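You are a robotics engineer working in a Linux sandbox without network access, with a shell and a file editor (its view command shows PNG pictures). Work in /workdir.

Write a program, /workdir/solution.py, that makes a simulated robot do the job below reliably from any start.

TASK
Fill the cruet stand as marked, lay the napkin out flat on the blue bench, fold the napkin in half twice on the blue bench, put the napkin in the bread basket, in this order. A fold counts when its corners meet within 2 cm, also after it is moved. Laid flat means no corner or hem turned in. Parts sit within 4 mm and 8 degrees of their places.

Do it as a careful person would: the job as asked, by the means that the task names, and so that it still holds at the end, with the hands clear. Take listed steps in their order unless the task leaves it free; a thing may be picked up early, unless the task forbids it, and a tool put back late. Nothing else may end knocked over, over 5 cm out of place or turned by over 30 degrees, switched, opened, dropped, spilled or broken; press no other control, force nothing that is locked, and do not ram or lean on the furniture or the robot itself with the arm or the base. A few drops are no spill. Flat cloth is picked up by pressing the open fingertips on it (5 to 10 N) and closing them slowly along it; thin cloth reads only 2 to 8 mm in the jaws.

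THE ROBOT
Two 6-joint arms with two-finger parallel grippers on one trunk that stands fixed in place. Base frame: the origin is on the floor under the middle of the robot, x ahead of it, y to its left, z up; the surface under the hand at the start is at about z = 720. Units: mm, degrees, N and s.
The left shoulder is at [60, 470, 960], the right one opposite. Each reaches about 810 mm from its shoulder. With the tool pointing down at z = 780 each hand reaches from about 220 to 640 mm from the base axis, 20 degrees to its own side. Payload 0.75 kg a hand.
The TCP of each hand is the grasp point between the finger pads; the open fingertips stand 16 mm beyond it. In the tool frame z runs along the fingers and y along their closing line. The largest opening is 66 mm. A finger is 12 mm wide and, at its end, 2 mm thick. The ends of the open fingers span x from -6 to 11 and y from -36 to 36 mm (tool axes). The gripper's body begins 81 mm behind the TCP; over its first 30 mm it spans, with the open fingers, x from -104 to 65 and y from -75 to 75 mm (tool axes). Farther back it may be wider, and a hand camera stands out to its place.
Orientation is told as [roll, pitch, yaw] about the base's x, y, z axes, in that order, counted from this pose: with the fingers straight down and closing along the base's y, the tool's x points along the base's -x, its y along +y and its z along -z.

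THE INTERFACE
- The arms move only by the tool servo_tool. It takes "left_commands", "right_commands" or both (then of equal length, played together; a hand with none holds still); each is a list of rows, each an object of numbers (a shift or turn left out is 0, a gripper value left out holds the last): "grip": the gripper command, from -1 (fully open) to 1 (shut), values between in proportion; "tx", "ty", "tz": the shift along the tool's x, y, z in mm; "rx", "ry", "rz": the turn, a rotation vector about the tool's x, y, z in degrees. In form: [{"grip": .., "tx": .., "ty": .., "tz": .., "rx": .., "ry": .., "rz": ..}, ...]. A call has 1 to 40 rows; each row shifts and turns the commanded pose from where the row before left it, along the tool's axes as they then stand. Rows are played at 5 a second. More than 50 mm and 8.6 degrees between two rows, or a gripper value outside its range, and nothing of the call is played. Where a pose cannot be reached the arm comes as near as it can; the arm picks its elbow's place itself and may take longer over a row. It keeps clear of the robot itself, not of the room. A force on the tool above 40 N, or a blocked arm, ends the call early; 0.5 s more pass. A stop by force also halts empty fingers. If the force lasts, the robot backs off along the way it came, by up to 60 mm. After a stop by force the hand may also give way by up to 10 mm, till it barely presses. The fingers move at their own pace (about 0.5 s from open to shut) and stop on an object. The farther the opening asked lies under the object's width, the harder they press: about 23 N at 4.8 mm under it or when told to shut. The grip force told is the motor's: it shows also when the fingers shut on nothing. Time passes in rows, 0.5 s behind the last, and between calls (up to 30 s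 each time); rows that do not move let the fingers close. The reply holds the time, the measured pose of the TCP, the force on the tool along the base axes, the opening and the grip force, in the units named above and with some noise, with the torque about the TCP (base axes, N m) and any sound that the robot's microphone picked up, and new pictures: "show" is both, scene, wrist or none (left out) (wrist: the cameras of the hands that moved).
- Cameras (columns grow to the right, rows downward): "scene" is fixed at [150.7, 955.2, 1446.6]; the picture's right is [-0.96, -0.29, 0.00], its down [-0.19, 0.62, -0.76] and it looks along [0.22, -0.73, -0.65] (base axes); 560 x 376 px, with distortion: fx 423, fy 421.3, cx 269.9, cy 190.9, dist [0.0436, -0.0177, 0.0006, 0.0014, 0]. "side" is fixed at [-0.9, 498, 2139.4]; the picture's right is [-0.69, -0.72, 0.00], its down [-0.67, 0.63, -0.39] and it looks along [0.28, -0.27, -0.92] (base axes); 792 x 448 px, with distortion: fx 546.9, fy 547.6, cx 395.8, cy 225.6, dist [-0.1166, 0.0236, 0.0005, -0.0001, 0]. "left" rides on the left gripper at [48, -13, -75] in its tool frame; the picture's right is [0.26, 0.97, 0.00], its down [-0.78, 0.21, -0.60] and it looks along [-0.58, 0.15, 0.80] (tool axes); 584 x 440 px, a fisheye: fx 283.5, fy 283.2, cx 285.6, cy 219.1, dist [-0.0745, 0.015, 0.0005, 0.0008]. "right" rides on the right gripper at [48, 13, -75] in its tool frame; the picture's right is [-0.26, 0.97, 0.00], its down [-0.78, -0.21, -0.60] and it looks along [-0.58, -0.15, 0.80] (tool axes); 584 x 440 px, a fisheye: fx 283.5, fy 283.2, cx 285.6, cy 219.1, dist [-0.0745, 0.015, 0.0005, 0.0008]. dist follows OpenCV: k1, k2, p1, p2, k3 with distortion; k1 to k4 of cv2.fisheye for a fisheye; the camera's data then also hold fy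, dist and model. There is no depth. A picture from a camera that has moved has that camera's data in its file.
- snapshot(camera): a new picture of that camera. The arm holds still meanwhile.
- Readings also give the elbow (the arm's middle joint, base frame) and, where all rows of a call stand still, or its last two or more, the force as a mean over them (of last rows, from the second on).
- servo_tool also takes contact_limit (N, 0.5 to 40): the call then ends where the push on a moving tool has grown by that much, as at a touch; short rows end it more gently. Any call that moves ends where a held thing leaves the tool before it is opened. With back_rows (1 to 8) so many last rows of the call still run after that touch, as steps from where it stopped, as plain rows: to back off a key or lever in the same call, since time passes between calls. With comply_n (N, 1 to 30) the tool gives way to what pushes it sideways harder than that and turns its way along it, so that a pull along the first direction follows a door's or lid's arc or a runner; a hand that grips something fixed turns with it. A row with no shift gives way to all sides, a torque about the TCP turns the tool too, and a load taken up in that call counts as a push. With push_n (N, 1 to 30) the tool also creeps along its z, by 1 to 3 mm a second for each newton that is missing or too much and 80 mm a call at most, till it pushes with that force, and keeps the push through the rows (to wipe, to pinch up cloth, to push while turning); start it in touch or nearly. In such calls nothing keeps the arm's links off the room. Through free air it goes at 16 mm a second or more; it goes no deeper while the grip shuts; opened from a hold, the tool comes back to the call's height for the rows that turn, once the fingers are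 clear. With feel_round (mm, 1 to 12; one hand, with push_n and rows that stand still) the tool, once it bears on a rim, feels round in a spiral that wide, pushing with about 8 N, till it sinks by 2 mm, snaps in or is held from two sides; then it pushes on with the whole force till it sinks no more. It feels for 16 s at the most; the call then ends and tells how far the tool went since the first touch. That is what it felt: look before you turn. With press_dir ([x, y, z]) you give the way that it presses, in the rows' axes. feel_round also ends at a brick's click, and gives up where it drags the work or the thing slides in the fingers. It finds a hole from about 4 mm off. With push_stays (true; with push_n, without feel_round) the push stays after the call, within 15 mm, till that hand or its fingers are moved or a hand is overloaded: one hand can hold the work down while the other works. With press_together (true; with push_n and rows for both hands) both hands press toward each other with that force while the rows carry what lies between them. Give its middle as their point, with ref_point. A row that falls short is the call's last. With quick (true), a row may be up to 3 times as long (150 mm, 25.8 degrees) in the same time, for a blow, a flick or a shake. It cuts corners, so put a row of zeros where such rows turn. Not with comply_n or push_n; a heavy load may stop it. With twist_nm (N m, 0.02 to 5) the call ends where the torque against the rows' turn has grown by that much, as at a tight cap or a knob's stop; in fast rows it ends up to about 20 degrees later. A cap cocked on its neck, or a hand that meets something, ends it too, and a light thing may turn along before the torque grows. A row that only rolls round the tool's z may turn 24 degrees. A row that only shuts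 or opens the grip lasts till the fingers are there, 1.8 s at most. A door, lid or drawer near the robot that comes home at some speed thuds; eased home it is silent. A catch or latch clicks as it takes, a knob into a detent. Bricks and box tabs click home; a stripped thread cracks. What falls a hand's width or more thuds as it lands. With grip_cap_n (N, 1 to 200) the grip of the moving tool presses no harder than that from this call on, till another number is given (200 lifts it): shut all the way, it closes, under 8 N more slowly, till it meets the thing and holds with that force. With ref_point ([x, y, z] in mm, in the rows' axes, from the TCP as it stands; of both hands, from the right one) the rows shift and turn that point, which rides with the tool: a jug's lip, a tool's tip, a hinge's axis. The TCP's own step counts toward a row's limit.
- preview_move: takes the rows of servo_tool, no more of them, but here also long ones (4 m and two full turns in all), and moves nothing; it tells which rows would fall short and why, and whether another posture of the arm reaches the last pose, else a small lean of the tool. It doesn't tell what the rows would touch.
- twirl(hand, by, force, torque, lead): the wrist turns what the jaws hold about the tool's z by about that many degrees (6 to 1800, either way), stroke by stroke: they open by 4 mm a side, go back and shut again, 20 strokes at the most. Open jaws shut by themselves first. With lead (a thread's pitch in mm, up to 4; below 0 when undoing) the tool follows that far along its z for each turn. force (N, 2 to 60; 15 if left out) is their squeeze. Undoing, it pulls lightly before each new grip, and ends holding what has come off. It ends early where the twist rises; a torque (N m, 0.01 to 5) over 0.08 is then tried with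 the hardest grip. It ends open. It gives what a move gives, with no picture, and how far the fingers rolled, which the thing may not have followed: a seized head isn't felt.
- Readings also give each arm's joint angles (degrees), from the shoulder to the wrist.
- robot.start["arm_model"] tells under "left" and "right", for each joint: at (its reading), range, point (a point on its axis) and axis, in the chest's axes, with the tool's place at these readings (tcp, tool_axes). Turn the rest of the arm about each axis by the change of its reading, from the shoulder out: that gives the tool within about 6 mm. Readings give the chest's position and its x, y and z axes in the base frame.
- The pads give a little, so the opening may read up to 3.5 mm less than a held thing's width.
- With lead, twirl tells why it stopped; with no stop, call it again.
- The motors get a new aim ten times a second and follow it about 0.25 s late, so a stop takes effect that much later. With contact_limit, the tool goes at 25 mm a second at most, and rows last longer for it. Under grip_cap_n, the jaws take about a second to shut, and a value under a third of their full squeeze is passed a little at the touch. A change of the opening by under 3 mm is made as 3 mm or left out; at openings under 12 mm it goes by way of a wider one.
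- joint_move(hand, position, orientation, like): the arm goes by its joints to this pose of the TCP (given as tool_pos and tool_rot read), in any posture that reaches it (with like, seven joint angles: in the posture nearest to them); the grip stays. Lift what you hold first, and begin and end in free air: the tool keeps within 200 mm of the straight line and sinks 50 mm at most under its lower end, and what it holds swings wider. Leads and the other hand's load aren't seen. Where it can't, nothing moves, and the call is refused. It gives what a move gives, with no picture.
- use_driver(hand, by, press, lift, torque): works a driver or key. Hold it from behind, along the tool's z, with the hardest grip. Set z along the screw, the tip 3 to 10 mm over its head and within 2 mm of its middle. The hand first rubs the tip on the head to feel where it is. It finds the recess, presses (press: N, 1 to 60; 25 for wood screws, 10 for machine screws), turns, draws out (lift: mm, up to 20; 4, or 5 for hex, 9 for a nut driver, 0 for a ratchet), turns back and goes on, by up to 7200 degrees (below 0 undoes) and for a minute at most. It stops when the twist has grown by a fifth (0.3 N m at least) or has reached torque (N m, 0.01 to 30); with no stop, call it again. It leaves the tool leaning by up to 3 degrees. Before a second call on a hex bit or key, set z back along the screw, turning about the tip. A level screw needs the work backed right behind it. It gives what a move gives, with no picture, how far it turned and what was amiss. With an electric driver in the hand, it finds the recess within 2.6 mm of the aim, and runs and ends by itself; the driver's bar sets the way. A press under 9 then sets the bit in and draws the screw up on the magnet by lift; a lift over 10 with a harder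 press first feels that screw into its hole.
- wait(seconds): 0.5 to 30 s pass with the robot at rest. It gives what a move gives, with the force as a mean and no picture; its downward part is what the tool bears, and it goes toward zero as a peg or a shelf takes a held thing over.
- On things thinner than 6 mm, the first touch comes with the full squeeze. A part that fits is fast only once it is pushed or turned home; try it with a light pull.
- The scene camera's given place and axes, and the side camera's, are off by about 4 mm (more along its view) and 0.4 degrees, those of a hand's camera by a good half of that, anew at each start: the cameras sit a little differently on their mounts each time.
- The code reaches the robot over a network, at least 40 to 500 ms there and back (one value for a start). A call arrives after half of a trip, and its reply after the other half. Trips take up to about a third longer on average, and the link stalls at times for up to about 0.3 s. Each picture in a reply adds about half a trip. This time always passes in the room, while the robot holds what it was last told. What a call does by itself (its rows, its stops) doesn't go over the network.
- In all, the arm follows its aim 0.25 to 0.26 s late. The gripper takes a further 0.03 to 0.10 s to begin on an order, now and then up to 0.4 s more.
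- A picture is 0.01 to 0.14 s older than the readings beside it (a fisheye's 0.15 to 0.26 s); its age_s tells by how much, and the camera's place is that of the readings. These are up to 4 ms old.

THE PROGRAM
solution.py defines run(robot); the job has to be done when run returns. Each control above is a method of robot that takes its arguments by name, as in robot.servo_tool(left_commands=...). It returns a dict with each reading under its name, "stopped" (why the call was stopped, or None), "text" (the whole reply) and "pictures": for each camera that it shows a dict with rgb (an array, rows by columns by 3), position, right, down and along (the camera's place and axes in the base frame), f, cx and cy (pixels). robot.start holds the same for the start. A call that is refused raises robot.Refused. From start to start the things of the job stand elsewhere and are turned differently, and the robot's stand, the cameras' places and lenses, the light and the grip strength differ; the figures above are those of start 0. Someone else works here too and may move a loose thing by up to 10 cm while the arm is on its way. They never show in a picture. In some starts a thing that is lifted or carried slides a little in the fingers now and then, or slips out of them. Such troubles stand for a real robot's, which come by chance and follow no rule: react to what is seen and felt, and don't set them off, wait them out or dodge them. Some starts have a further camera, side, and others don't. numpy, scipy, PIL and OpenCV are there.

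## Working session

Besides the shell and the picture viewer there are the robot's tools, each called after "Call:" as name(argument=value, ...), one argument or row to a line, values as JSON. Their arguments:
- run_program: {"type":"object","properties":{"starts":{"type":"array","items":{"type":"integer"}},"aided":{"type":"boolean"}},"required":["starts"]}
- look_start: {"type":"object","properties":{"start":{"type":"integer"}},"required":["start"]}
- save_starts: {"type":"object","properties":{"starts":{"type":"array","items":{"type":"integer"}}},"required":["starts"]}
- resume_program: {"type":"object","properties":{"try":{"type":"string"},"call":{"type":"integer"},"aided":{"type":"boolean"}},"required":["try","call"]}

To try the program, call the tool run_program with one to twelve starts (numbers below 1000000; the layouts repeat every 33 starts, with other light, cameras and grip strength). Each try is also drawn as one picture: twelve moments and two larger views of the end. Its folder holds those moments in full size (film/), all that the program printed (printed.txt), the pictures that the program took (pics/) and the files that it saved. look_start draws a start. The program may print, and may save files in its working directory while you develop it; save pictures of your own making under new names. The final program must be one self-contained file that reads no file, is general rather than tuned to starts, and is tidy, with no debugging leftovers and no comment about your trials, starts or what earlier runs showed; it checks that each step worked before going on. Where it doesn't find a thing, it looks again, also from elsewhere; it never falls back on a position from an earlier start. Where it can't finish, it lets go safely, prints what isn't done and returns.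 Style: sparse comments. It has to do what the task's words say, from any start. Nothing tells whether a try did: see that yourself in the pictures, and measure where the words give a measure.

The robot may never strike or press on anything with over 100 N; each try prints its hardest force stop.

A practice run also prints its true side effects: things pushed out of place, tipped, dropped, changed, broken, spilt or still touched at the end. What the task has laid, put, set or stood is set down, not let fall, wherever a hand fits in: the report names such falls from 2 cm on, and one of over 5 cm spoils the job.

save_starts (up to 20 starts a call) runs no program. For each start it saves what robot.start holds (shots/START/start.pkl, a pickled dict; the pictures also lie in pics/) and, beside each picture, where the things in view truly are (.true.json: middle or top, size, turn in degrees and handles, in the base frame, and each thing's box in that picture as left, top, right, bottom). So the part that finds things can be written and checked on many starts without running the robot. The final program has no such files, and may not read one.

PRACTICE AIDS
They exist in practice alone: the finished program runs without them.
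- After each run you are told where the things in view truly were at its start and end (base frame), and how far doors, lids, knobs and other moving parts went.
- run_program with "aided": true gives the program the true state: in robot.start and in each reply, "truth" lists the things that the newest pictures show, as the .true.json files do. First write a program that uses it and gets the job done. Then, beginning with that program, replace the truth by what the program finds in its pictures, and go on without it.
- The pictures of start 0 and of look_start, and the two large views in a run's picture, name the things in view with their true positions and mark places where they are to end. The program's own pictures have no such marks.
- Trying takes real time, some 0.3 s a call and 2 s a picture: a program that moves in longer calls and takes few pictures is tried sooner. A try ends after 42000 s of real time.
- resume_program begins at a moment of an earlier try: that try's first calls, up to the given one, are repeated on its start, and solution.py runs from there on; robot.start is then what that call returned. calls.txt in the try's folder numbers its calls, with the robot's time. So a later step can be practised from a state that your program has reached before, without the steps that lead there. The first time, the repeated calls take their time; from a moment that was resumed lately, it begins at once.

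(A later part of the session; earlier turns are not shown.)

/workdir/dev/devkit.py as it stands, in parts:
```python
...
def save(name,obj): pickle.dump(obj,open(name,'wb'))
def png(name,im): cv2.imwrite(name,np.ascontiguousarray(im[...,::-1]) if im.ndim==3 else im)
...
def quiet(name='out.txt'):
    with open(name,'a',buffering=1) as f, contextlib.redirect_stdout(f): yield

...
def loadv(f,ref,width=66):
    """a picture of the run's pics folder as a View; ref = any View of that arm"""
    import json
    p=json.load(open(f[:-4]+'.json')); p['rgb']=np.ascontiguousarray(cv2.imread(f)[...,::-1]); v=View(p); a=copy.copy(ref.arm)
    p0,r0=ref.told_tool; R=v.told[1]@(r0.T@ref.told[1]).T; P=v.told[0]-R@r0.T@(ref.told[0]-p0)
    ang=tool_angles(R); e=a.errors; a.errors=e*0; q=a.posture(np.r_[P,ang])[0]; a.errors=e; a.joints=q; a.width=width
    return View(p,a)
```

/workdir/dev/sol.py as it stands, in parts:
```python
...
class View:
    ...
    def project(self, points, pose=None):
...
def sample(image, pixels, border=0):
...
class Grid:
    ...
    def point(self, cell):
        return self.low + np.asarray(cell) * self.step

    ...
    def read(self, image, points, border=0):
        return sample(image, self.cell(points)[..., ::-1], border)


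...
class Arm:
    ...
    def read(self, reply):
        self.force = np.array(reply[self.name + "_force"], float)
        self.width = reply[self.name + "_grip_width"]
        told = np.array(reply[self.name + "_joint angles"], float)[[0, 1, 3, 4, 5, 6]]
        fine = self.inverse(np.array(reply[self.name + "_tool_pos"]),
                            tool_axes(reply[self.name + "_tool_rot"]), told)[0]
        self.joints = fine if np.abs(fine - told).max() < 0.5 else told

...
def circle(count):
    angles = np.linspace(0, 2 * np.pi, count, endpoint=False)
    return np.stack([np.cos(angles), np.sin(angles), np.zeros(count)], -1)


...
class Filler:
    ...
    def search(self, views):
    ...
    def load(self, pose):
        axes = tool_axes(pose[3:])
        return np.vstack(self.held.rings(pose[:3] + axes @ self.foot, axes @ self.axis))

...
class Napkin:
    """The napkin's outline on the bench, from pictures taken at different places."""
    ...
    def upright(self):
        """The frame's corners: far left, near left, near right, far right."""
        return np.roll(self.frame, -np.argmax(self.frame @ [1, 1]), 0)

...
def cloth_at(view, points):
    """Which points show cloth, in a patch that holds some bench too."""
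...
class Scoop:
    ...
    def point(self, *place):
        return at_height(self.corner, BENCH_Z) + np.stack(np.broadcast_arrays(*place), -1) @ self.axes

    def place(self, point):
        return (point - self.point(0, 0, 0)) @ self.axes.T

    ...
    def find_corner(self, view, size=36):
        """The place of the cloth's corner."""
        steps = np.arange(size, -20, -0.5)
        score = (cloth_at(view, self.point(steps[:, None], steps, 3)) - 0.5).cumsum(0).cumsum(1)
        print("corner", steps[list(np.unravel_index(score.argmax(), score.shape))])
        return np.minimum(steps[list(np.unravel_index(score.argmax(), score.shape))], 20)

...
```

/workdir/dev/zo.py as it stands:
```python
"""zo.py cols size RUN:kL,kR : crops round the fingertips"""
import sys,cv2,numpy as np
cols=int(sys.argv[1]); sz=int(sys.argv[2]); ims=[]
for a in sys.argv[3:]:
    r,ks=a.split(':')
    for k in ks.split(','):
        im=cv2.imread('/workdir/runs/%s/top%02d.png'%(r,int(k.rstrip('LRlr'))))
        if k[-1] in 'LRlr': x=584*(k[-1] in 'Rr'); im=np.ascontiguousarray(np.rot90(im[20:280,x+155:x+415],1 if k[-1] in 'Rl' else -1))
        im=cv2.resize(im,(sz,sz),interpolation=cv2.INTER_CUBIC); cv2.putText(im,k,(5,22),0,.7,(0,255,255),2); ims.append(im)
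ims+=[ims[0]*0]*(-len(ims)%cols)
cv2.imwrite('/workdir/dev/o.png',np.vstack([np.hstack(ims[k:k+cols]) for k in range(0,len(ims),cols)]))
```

```bash
cd /workdir/dev; python3 zo.py 4 400 136_start51:16L,16R,39R,44R 136_start47:35L,35R,36R,37L 136_start52:27R,28R 135_start35:7R 135_start60:10R
```

```text
(no output)
```

View /workdir/dev/o.png

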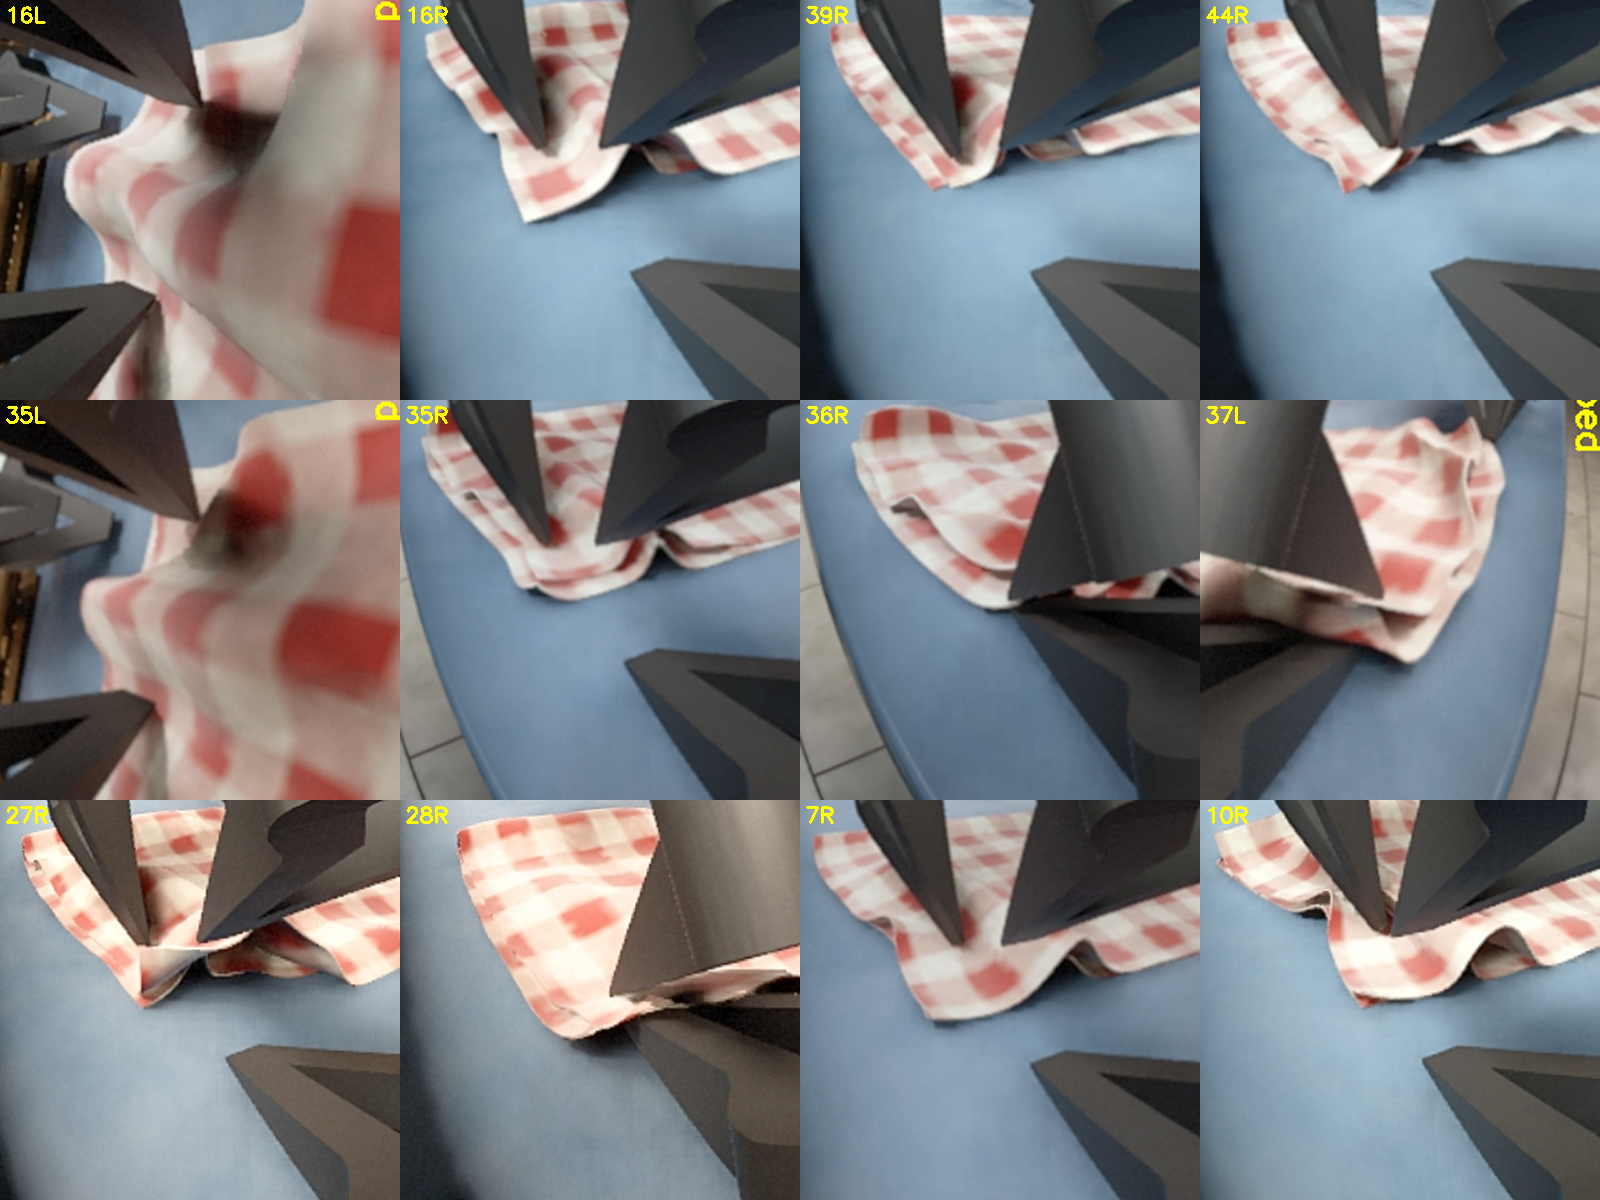

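```bash
cd /workdir/dev; cat > k23.py <<'EOF'
from devkit import *
import sol,re
def scooped(runs):
    """(name, kind, scoop, view, oc)"""
    for d in sorted(sum((glob.glob('/workdir/runs/%s*'%r) for r in runs),[])):
        times={int(l.split()[0]):float(l.split()[1]) for l in open(d+'/calls.txt') if l[0].isdigit()}
        L=open(d+'/out.txt').read()
        for f in sorted(glob.glob(d+'/near*.pkl')):
            p=pickle.load(open(f,'rb')); k=int(f[-6:-4]); name=d[-2:]+':%d'%k
            if 'scoops' not in p: continue
            for s in p['scoops']:
                v=p['views'][s.arm.side<0]
                if p['tag']=='arched' and not os.path.exists(d+'/near%02d.pkl'%(k-1)) or p['tag']=='arched' and 'scoops' not in pickle.load(open(d+'/near%02d.pkl'%(k-1),'rb')):
                    t=int(re.search(r'(\d+) pic%d arched'%k,L)[1]); fs=sorted((int(g.split('/')[-1].split('_')[0]),g) for g in glob.glob(d+'/pics/*right.png'))
                    g=[g for n,g in fs if times.get(n,1e9)<t-3][-1]; lk=pickle.load(open(d+'/look%02d.pkl'%(k-3),'rb')); N=Napkin(lk['views'],lk['room'])
                    s0=copy.copy(s); s0.corner=N.upright[2]; yield name,'first',s0,loadv(g,v,40),lk['oc']
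                yield name,p['tag'],s,v,p['oc']
if __name__=='__main__':
    C=list(scooped(['135','136'])); save('/workdir/dev/scooped.pkl',C); print(len(C))
EOF
python3 k23.py; cat > k24.py <<'EOF'
from devkit import *
C=pickle.load(open('scooped.pkl','rb')); out=[]
for name,kind,s,v,oc in C:
    if kind+s.arm.name[0] not in sys.argv[1:]: continue
    steps=np.arange(45 if kind=='clamped' else 36,-20,-.5); P=s.point(steps[:,None],steps,3); rgb=(255*(sample(v.rgb,v.project(P))/255.)**.7).astype(np.uint8); m=cloth_at(v,P)
    im=cv2.resize(rgb,(170,170)); cs=cv2.findContours(cv2.resize(m.astype(np.uint8),(170,170)),cv2.RETR_LIST,cv2.CHAIN_APPROX_NONE)[0]; cv2.drawContours(im,cs,-1,(0,255,255),1)
    f=lambda q:tuple(int(170*(steps[0]-x)/(steps[0]+20)) for x in q[1::-1])
    with quiet(): c=s.find_corner(v,steps[0])
    cv2.drawMarker(im,f(c),(255,255,0),0,10)
    for q in oc: cv2.circle(im,f(np.clip(s.place(q),-99,99)),2,(0,255,0) if q[2]<735 else (0,0,255),-1)
    cv2.putText(im,name+' '+kind[0]+s.arm.name[0],(2,12),0,.45,(0,0,0),1); out.append(im)
out+=[out[0]*0]*(-len(out)%9); png('o.png',np.vstack([np.hstack(out[k:k+9]) for k in range(0,len(out),9)]))
EOF
python3 k24.py firstr overr overl
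```

```text
88
```

View /workdir/dev/o.png

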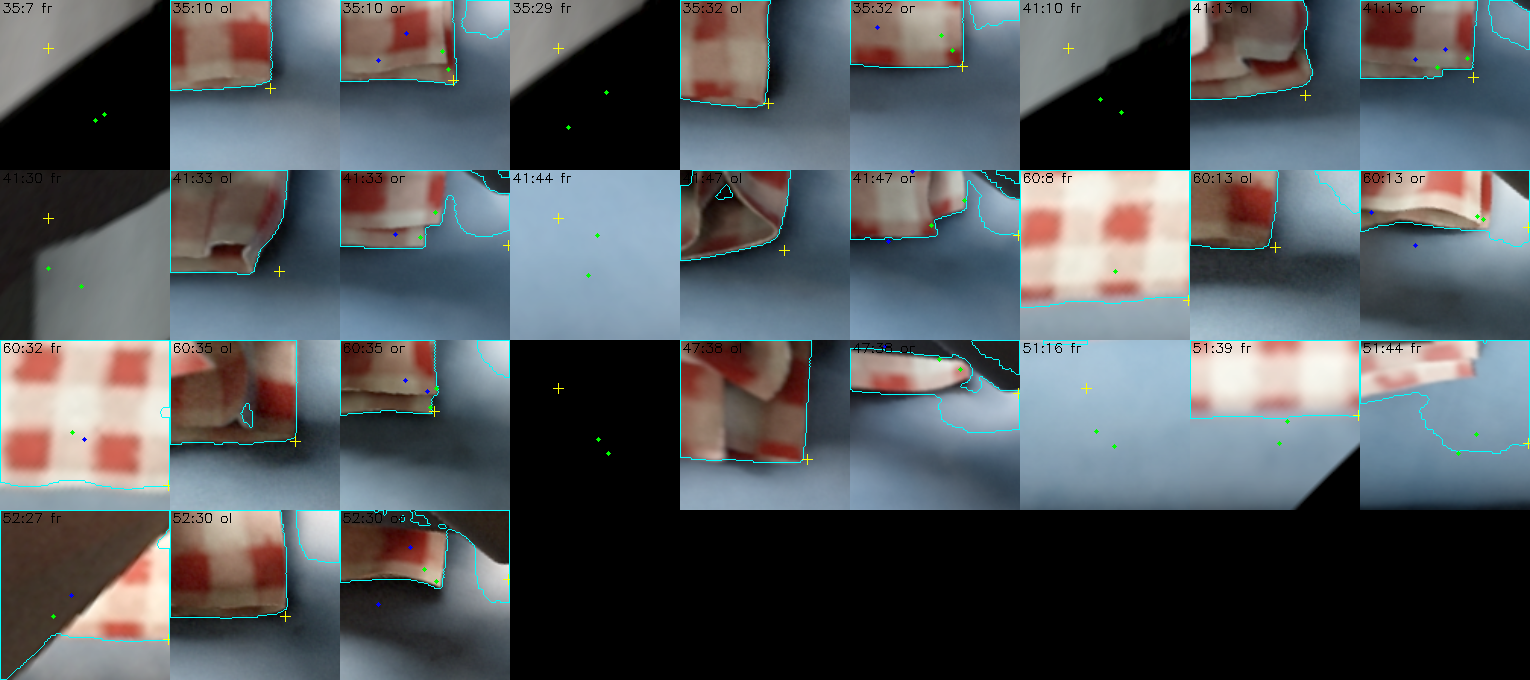

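```bash
cd /workdir/dev; wc -l parts/*; cat parts/75_scoop.py
```

```text
   398 parts/10_base.py
   253 parts/20_stand.py
   172 parts/30_room.py
   242 parts/40_things.py
   160 parts/50_survey.py
    86 parts/52_mover.py
   461 parts/55_fill.py
   279 parts/60_napkin.py
   580 parts/70_cloth.py
   300 parts/75_scoop.py
   147 parts/80_job.py
  3078 total


# ---------------------------------------------------------------- taking several layers by their faces

SLOPE, FLIP = 38.0, 165.0
ARCH, GATHER = 62.0, 17.0
FINGER = 4.0  # how far the fingertips' middle lies from the tool's axis
OVER_RIM = [(35, 85, 45), (-25, 92, 45), (-70, 82, 45), (-110, 62, 45), (-160, 40, 48)]  # before the rim, up, slope


def sloped(arm, tip, way, slope, flip=0, width=0):
    """The pose that slopes down along a heading, rolled about its axis, with its lower fingertip at a point."""
    yaw = way + 90 * arm.side
    axes = tool_axes([arm.side * (slope - 90), 0, yaw]) @ about_z(-arm.side * flip)
    return tipped(tip + width / 2 * axes[:, 1] * np.sign(axes[2, 1]), axes, yaw + arm.side * flip)


def cloth_at(view, points):
    """Which points show cloth, in a patch that holds some bench too."""
    rgb = sample(smooth(view, 0.8), view.project(points))
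    warm = hues(rgb)[1]
    bench = np.percentile(warm, 10)
    white = np.percentile(np.r_[warm[warm > bench + 0.09], 0.1], 15)
    cloth = rgb[..., 0] - rgb[..., 2] > (bench + white) / 2 * (rgb[..., 0] + rgb[..., 2]) + 6
    return ndimage.binary_opening(cloth, np.ones((3, 3)))


class Scoop:
    """An edge that a hand takes from outside; places count from a corner along it, inward and up."""

    def __init__(self, arm, corner, along, middle, gape=40, deep=24):
        self.arm, self.corner, self.along, self.gape, self.deep = arm, corner, unit(along), gape, deep
        across = toward(heading(along) + 90)
        self.inward = across * np.sign(across @ (middle - corner))
        self.axes = np.array([[*self.along, 0], [*self.inward, 0], UP])
        self.grasp = 40.0

    def point(self, *place):
        return at_height(self.corner, BENCH_Z) + np.stack(np.broadcast_arrays(*place), -1) @ self.axes

    def place(self, point):
        return (point - self.point(0, 0, 0)) @ self.axes.T

    def pose(self, inside, height, width=0, flip=0, slope=SLOPE, ahead=0):
        return sloped(self.arm, self.point(self.grasp + ahead, inside, height), heading(self.inward), slope, flip, width)

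    def fingertip(self):
        pose = self.arm.pose()
        closing = tool_axes(pose[3:])[:, 1]
        return self.place(tip_of(pose) - self.arm.width / 2 * closing * np.sign(closing[2]))

    def find_corner(self, view, size=36):
        """The place of the cloth's corner."""
        steps = np.arange(size, -20, -0.5)
        score = (cloth_at(view, self.point(steps[:, None], steps, 3)) - 0.5).cumsum(0).cumsum(1)
        print("corner", steps[list(np.unravel_index(score.argmax(), score.shape))])
        return np.minimum(steps[list(np.unravel_index(score.argmax(), score.shape))], 20)

    def follow_corner(self, view):
        self.corner = self.point(*self.find_corner(view), 0)[:2]

    def edge(self, view):
        """The cloth's lower edge, taken to rise upright from where it lies on the bench."""
        points = self.point(np.arange(-20, 100.0)[:, None], np.arange(-15, 24, 0.5), 1)
        cloth = cloth_at(view, points)
        if cloth.any(1).sum() < 50:
            raise Mishap("the napkin's hem was not found")
        seen, eye = self.place(points[np.arange(len(points)), cloth.argmax(1)][cloth.any(1)]), self.place(view.position)
        seen = seen[np.argmin(seen[:10, 1] + 0.5 * seen[:10, 0]):]
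        return eye + (seen - eye) * (np.percentile(seen[:, 1], 20) - eye[1]) / (seen - eye)[:, 1:2]


def mouth(edge):
    """Where a finger finds the most room under an edge, and that room."""
    places = edge[0, 0] + np.arange(75)
    heights = np.interp(places, edge[:, 0], edge[:, 2])
    feet = [np.argmin(heights[:25] + 0.1 * places[:25]), 40 + np.argmin(heights[40:] + 0.1 * places[40:])]
    heights -= np.polyval(np.polyfit(places[feet], heights[feet], 1), places)
    room = ndimage.minimum_filter1d(heights, 11)
    best = 14 + np.argmax((room + 0.5 * ndimage.uniform_filter1d(heights, 11))[14:60])
    return places[best] + 1, room[best]


class Folder:
    def __init__(self, hands):
        self.hands, self.rig, self.survey, self.room = hands, hands.rig, hands.survey, hands.room

    def together(self, scoops, route, speed, width=None, **options):
        grips = None if width is None else {scoop.arm: grip_for(width) for scoop in scoops}
        if self.rig.move({scoop.arm: route(scoop) for scoop in scoops}, speed, grips, **options):
            raise Mishap("the napkin could not be carried")

    def jaws(self, scoops, pose, first, last):
        """Opens or shuts the jaws while the lower finger stays."""
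        widths = np.r_[np.linspace(first, last, int(abs(last - first) / 7) + 2)[1:], last]
        self.rig.play({scoop.arm: [pose(scoop, width) for width in widths] for scoop in scoops},
                      {scoop.arm: [grip_for(width) for width in widths] for scoop in scoops})

    def slide_in(self, scoop, clear=2.0, level_till=6):
        """Feels for the bench beside the cloth and leads the lower finger in just clear of it; returns its height."""
        self.together([scoop], lambda s: [s.pose(-18, 5, s.gape)], 100, scoop.gape)
        self.rig.settle([scoop.arm], 1.5, 3)
        self.together([scoop], lambda s: [s.pose(-18, -4, s.gape)], 20, pressing=True)
        floor, trim = scoop.fingertip()[2], 1.0
        for inside in (-16, -12, -8, -4, *range(0, scoop.deep + 1, 6)):
            height = floor + clear + max(inside - level_till, 0) / 10
            self.rig.move({scoop.arm: [scoop.pose(inside, height + trim, scoop.gape)]}, 40, pressing=True)
            _, reached, up = scoop.fingertip()
            trim += 0.5 * (height - up) + 0.5 * (inside - reached > 2)
            print((scoop.fingertip() - [scoop.grasp, inside, floor]).round(1).tolist(), end=" ")
        self.debug("under", [scoop])
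        return floor

    def clamp(self, scoop, height):
        self.together([scoop], lambda s: [s.pose(s.deep, height, s.gape)], 50)
        self.jaws([scoop], lambda s, width: s.pose(s.deep, height, width), scoop.gape, 0)
        print("clamp", scoop.arm.width, scoop.fingertip())
        self.debug("clamped", [scoop])
        return scoop.arm.width

    def take_hems(self, scoop, aside):
        """Clamps the strip's open corner while the other hand arches the hems; tells whether it has both layers."""
        rig, hands, arm, other = self.rig, self.hands, scoop.arm, self.rig.other(scoop.arm)
        over = lambda *place: sloped(other, scoop.point(48 + aside, *place), heading(-scoop.inward), 52, -90)
        rig.travel({arm: [scoop.pose(-26, 14, scoop.gape)], other: [over(45, 50)]}, 120, {other: grip_for(ARCH)})
        scoop.follow_corner(rig.look(arm))
        rig.travel({arm: [scoop.pose(-30, 6, scoop.gape)], other: [over(28, 14)]}, 90)
        rig.settle([other], 1.5, 3)
        hands.touch_down({other: over(28, 6)}, 10)
        for gather in (GATHER, GATHER + 6, GATHER + 12):
            hands.work_jaws({other: other.goal}, {other: 1.6 * scoop.along}, ARCH - gather)
            self.debug("arched", [scoop])
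            edge = scoop.edge(rig.look(arm))
            place, room = mouth(edge)
            print("mouth", edge[0], place, room)
            if room > 2.5:
                break
        scoop.corner, scoop.grasp = scoop.point(0, edge[0, 1], 0)[:2], place + FINGER
        floor = self.slide_in(scoop, 0.5) if room > 2.5 else None
        hands.work_jaws({other: other.goal}, {other: 1.2 * scoop.along}, ARCH)
        scoop.grasp = 28
        place = (-28, 50) if floor is None else (scoop.deep, floor + 3)
        self.together([scoop], lambda s: [s.pose(*place, s.gape, ahead=-3)], 30)
        self.debug("slid", [scoop])
        hands.unload([other])
        rig.travel({other: [over(46, 18), over(95, 75)]}, 100)
        if floor is None:
            return False
        self.clamp(scoop, floor + 3)
        end = scoop.find_corner(rig.look(arm), 45)[0]
        scoop.corner, scoop.grasp = scoop.corner + end * scoop.along, scoop.grasp - end
        self.together([scoop], lambda s: [s.pose(s.deep, 45, ahead=12)], 70)
        if self.has_all(scoop):
            return True
        self.give_back([scoop])
        return False

    def take_crease(self, scoop):
        """Clamps the crease as near to its end as it can be caught."""
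        for scoop.grasp in (24, 40, 60):
            self.together([scoop], lambda s: [s.pose(-16, 80, 0, -45, 46), s.pose(-26, 14, s.gape)], 150, scoop.gape)
            scoop.follow_corner(self.rig.look(scoop.arm))
            if self.clamp(scoop, self.slide_in(scoop) + 3) > 0.6:
                break

    def give_back(self, scoops):
        """Lays lifted edges down where they were."""
        self.together(scoops, lambda s: [s.pose(s.deep, 22, ahead=4), s.pose(s.deep, 9, ahead=-4)], 60)
        self.jaws(scoops, lambda s, width: s.pose(s.deep, 9, width, ahead=-4), 0, 28)
        self.together(scoops, lambda s: [s.pose(-18, 9, 28, ahead=-4), s.pose(-28, 50, 28)], 60)

    def let_go(self, scoop, height, last):
        """Lays a corner down that has been turned over, and draws the finger out from under it."""
        over = lambda inside, height, width: scoop.pose(inside, height, width, FLIP, SLOPE + 5)
        self.together([scoop], lambda s: [over(s.deep, height, 0)], 60, pressing=not last)
        self.rig.settle([scoop.arm], 1.5, 3 * last)
        self.debug("laid", [scoop])
        self.jaws([scoop], lambda s, width: over(s.deep, height, width), 0, 30)
        self.together([scoop], lambda s: [over(-18, height, 30), over(-28, 70, 30)], 60)

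    def withdraw(self, scoops, flip=0):
        self.together(scoops, lambda s: [s.pose(-40, 200, 16, flip * share, ahead=150 - 80 * share - s.grasp)
                                         for share in np.linspace(1, 0, 5)], 200)

    def has_all(self, scoop):
        """Whether no cloth is left lying under a lifted corner."""
        view, points = self.rig.look(scoop.arm), scoop.point(np.arange(0, 21, 2)[:, None], np.arange(4, 25, 2), 2)
        under = np.mean(hues(sample(smooth(view, 1), view.project(points)))[1] > 0)
        print("under", under)
        self.debug("lifted", [scoop])
        return under < 0.04 and scoop.arm.width > 0.6

    def tauten(self, held, drawn):
        """Lifts the clamped end and draws it taut."""
        for drawn.deep in range(drawn.deep, -20, -7):
            self.together([held, drawn], lambda s: [s.pose(s.deep, 68, ahead=25)], 70, pressing=drawn.deep < 10)
            lag = sum(scoop.fingertip()[1] - scoop.deep for scoop in (held, drawn))
            print("lag", drawn.deep, lag)
            if drawn.deep < 10 and lag > 4:
                break
        drawn.deep += lag + 3

    def take_end(self, creased, open_, aside):
        """Lifts the strip's end by both corners; tells whether all its layers came along."""
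        rig, arm = self.rig, open_.arm
        above = sloped(creased.arm, open_.point(48, 100, 180), heading(-open_.inward), 52, -90)
        rig.travel({arm: [open_.pose(*place, 0, -45, 46) for place in ((-70, 200), (-24, 65))],
                    creased.arm: [above, raised(above, -60)]}, 220, {arm: grip_for(open_.gape)})
        if not self.take_hems(open_, aside):
            return False
        self.together([open_], lambda s: [s.pose(s.deep, 10, ahead=-2)], 70)
        self.take_crease(creased)
        self.tauten(open_, creased)
        if self.has_all(open_) and creased.arm.width > 0.6:
            return True
        self.give_back([creased, open_])
        return False

    def arc(self, start, end, share):
        """A pose on the way of a corner that is turned over onto another; halfway the hand lies level."""
        ahead, high = (1 - np.cos(np.pi * share)) / 2, np.sin(np.pi * share)
        first, last = start.point(start.grasp, start.deep, 16), end.point(end.grasp + 14, end.deep, 32)
        tip = first + ahead * (last - first) + (153 - start.grasp) * high * UP
        for slope in np.arange(SLOPE + 5 * share - 40 * high ** 2, 50, 2):
            pose = sloped(start.arm, tip, heading(start.inward), slope, FLIP * share)
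            if self.room.clearance(start.arm, pose, 0) > 15:
                break
        return pose

    def fold_over(self, napkin, aside):
        """Turns the near end of the strip over onto its far end; returns the open corner that it covered, if any."""
        rig = self.rig
        far_left, near_left, near_right, far_right = napkin.upright
        sides = (rig.left, near_left, far_left, 40, 12), (rig.right, near_right, far_right, 28, 24)
        ends = {Scoop(arm, near, far - near, napkin.middle, *bite): Scoop(arm, far, near - far, napkin.middle)
                for arm, near, far, *bite in sides}
        creased, open_ = ends
        if not self.take_end(creased, open_, aside):
            self.withdraw(ends)
            return None
        for start, end in ends.items():
            end.grasp, end.deep = start.grasp, start.deep
        span = lambda scoops: np.subtract(*(s.point(s.grasp, s.deep, 0)[:2] for s in scoops)) @ open_.inward
        ends[creased].deep += span(ends.values()) - span(ends)
        print("left", ends[creased].deep)
        self.together(ends, lambda s: [self.arc(s, ends[s], share / 12) for share in range(3, 13)], 110, pressing=True)
        self.debug("over", ends.values())
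        for end in ends.values():
            end.corner = end.corner + end.find_corner(rig.look(end.arm))[0] * end.along
        self.together(ends.values(), lambda s: [s.pose(s.deep, 26, 0, FLIP, SLOPE + 5)], 60, pressing=True)
        print("tips", [(end.fingertip() - [end.grasp, end.deep, 26]).round(1) for end in ends.values()])
        self.let_go(ends[creased], 22, False)
        self.let_go(ends[open_], 12, True)
        self.withdraw(list(ends.values()), FLIP)
        return ends[open_]

    def turn_stack(self, napkin):
        """Slides the stack under the open fingertips till its crease, which lies near, faces the basket."""
        hands, arm, basket = self.hands, self.rig.right, self.room.basket
        _, left, right, _ = napkin.upright
        inward = heading(left - right) - 90
        holds = [hold for _, hold in hands.holds(arm, napkin.middle, inward - 45, 66, tilts=2)]
        hold = min(holds, key=lambda hold: abs(hold.yaw - 45) - abs(hold.pitch))
        spin, shift = wrap(basket[2] + 90 - inward), basket[:2] + 355 * toward(basket[2] + 90) - hold.point
        route = np.array([hold.pose(hold.point + share * shift, 2, share * spin, (1 - share) * hold.pitch)
                          for share in np.linspace(0, 1, 7)])
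        hands.approach({arm: raised(route[0], 18)}, 66)
        self.rig.settle([arm], 2, 2)
        pressed = hands.touch_down({arm: route[0]}, 6)[arm] - route[0]
        self.rig.move({arm: route[1:] + pressed}, 40, pressing=True)
        hands.lift_off([arm])

    def stow(self, napkin, aside, thickness):
        """Draws the stack by its crease over the rim into the basket; tells whether it got hold of it."""
        arm, basket = self.rig.right, self.room.basket
        _, _, near, far = napkin.upright
        crease = Scoop(arm, near, far - near, napkin.middle)
        rim = Scoop(arm, basket[:2] + BASKET_HALF * toward(basket[2] + 90), toward(basket[2]), napkin.middle)
        crease.grasp, rim.grasp = norm(far - near) / 2 + aside, aside
        self.together([crease], lambda s: [s.pose(-16, height, s.gape) for height in (200, 20)], 160, crease.gape)
        self.slide_in(crease, 0, 16)
        if self.clamp(crease, 16) < thickness:
            self.give_back([crease])
            return False
        route = [crease.pose(crease.deep, 45)] + [rim.pose(*step[:2], slope=step[2]) for step in OVER_RIM]
        self.together([rim], lambda s: route + [s.pose(-186, 24, slope=58)], 70)
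        self.debug("laid")  # dev
        self.jaws([rim], lambda s, width: s.pose(-186, 22, width, slope=62), 0, 18)
        self.together([rim], lambda s: [s.pose(*at, 18, slope=72) for at in ((-200, 28), (-210, 45), (-210, 100))], 50)
        return True

    def see_stowed(self):
        arm, basket = self.rig.right, self.room.basket
        pose = viewpoint(arm, at_height(basket, BASKET_FLOOR), basket[2], 5, 330)
        napkin = Napkin([self.survey.see(arm, pose + [aside, 0, 0, 0, 0, 0]) for aside in (-40, 40)],
                        self.room, BASKET_FLOOR + 6)
        if napkin.area < 0.08 * SIDE ** 2 or not self.room.in_basket(napkin.outline):
            raise Mishap("the napkin is not in the basket")
        self.hands.debug("stowed", napkin)
        return napkin
```

```bash
cd /workdir/dev; cat parts/80_job.py; cat k24.py
```

```text
# ---------------------------------------------------------------- the job

ATTEMPTS = 20
CREEP = 3.0  # how far the strip's resting end is drawn aside by the second fold
STRIP_SPREAD, STACK_SPREAD = 13.0, 16.0  # how far apart the layers' corners may be reckoned to lie


def require(condition, trouble):
    if not condition:
        raise Mishap(trouble)


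class Attempt:
    """One go at folding and stowing the flat napkin.

    Offsets tell how far corners stand back from the outermost one, across the first fold and along it.
    """

    def __init__(self, folder):
        self.folder, self.hands, self.survey = folder, folder.hands, folder.survey
        self.tip = self.weave = self.overhangs = self.upper = self.lower = None

    def top_offset(self, napkin, index, signs, z=BENCH_Z + 4):
        self.tip, offset = self.hands.inspect(napkin, index, signs, z)
        return offset

    def judge(self, offsets, most):
        print("JUDGE", np.round(offsets, 1).tolist(), norm(np.max(offsets, 0)).round(1))
        require(norm(np.max(offsets, 0)) < most, "the napkin's corners do not meet")

    def fold_once(self, flat):
        self.weave = flat.weave()
        self.overhangs = self.hands.halve(flat)

    def check_strip(self):
        strip = self.hands.see("fold1")
        self.tip = strip.upright[3]
        require(strip.is_strip(), "the first fold is crooked")
        self.upper = self.top_offset(strip, 2, self.weave[::-1] * [-1, 1])[::-1]
        self.lower = np.maximum(self.top_offset(strip, 3, self.weave), [self.overhangs[0], 0.75 * self.upper[1]])
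        self.judge([self.upper, self.lower, [self.overhangs[1], 0]], STRIP_SPREAD)
        return strip

    def fold_again(self):
        for aside in (0, 8, -5, 13):
            covered = self.folder.fold_over(self.check_strip(), aside)
            if covered:
                break
        require(covered, "the strip's layers were not all caught")
        square = self.hands.see("fold2")
        require(square.is_square(), "the second fold is crooked")
        top = self.top_offset(square, 3, -self.weave)
        print("covered", covered.corner, self.tip)
        self.lower = self.lower + np.maximum(-covered.place(at_height(self.tip, BENCH_Z))[1::-1] - [CREEP, 0], 0)
        self.judge([top + self.upper, self.lower], STACK_SPREAD)
        return square

    def stow(self, square):
        self.survey.park(self.hands.rig.left)
        self.survey.see_basket()
        self.folder.turn_stack(square)
        for aside, thickness in ((0, 2.35), (12, 2.35), (-12, 2.35), (6, 1.7), (-6, 1.7)):
            square = self.hands.see("turned")
            self.tip = square.upright[0]
            require(square.is_square(), "the folds came open")
            if self.folder.stow(square, aside, thickness):
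                break
        square = self.folder.see_stowed()
        self.tip = square.upright[0]
        require(square.is_square(), "the folds came open")
        top = self.top_offset(square, 0, -self.weave, BASKET_FLOOR + 5)
        self.judge([top + self.upper, self.lower], STACK_SPREAD)


class Job:
    def __init__(self, robot):
        self.rig = Rig(robot)
        self.survey = Survey(self.rig)
        self.mover = Mover(self.rig, self.survey)
        self.filler = Filler(self.rig, self.survey, self.mover)
        self.hands = Hands(self.rig, self.survey)
        self.folder = Folder(self.hands)

    def do_napkin(self):
        tip = None
        for _ in range(ATTEMPTS):
            attempt = Attempt(self.folder)
            try:
                attempt.fold_once(self.hands.flatten(() if tip is None else self.hands.undo(tip)))
                return attempt.stow(attempt.fold_again())
            except Mishap as mishap:
                print("mishap", mishap)
                self.hands.put_down()
                tip = attempt.tip
        raise Unfinished("the napkin is not folded in the basket")

    def clear_bench(self):
        self.survey.park(self.rig.left)
        self.survey.see_basket()
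        self.survey.park(self.rig.right)
        self.survey.find_stand()
        self.mover.make_room()

    def free_hands(self):
        if self.filler.held:
            self.filler.recover()
        self.hands.put_down()

    def attempt(self, step):
        """Carries out a step, beginning it again after a mishap."""
        for _ in range(3):
            try:
                return step()
            except Mishap as mishap:
                trouble = mishap
                with contextlib.suppress(Mishap):
                    self.free_hands()
        raise Unfinished(trouble)

    def finish(self):
        self.mover.put_back()
        self.folder.see_stowed()
        self.survey.park(self.rig.right)

    def give_up(self, troubles):
        for step in (self.free_hands, self.mover.put_back):
            with contextlib.suppress(*troubles):
                step()


def run(robot):
    job = Job(robot)
    steps = {"filling the cruet stand": lambda: job.filler.fill(job.survey.begin()),
             "making room on the bench": job.clear_bench,
             "spreading and folding the napkin and putting it in the basket": job.do_napkin,
             "putting the stand and the basket back": job.finish}
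    troubles = (Unfinished, Mishap, robot.Refused, ValueError, IndexError, cv2.error)
    for index, step in enumerate(steps.values()):
        try:
            job.attempt(step)
        except troubles as trouble:
            job.give_up(troubles)
            print("Stopped: %s. Not done: %s." % (trouble, "; ".join(list(steps)[index:])))  # keep
            return
    print("The cruet stand is filled and the folded napkin is in the bread basket.")  # keep
from devkit import *
C=pickle.load(open('scooped.pkl','rb')); out=[]
for name,kind,s,v,oc in C:
    if kind+s.arm.name[0] not in sys.argv[1:]: continue
    steps=np.arange(45 if kind=='clamped' else 36,-20,-.5); P=s.point(steps[:,None],steps,3); rgb=(255*(sample(v.rgb,v.project(P))/255.)**.7).astype(np.uint8); m=cloth_at(v,P)
    im=cv2.resize(rgb,(170,170)); cs=cv2.findContours(cv2.resize(m.astype(np.uint8),(170,170)),cv2.RETR_LIST,cv2.CHAIN_APPROX_NONE)[0]; cv2.drawContours(im,cs,-1,(0,255,255),1)
    f=lambda q:tuple(int(170*(steps[0]-x)/(steps[0]+20)) for x in q[1::-1])
    with quiet(): c=s.find_corner(v,steps[0])
    cv2.drawMarker(im,f(c),(255,255,0),0,10)
    for q in oc: cv2.circle(im,f(np.clip(s.place(q),-99,99)),2,(0,255,0) if q[2]<735 else (0,0,255),-1)
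    cv2.putText(im,name+' '+kind[0]+s.arm.name[0],(2,12),0,.45,(0,0,0),1); out.append(im)
out+=[out[0]*0]*(-len(out)%9); png('o.png',np.vstack([np.hstack(out[k:k+9]) for k in range(0,len(out),9)]))
```

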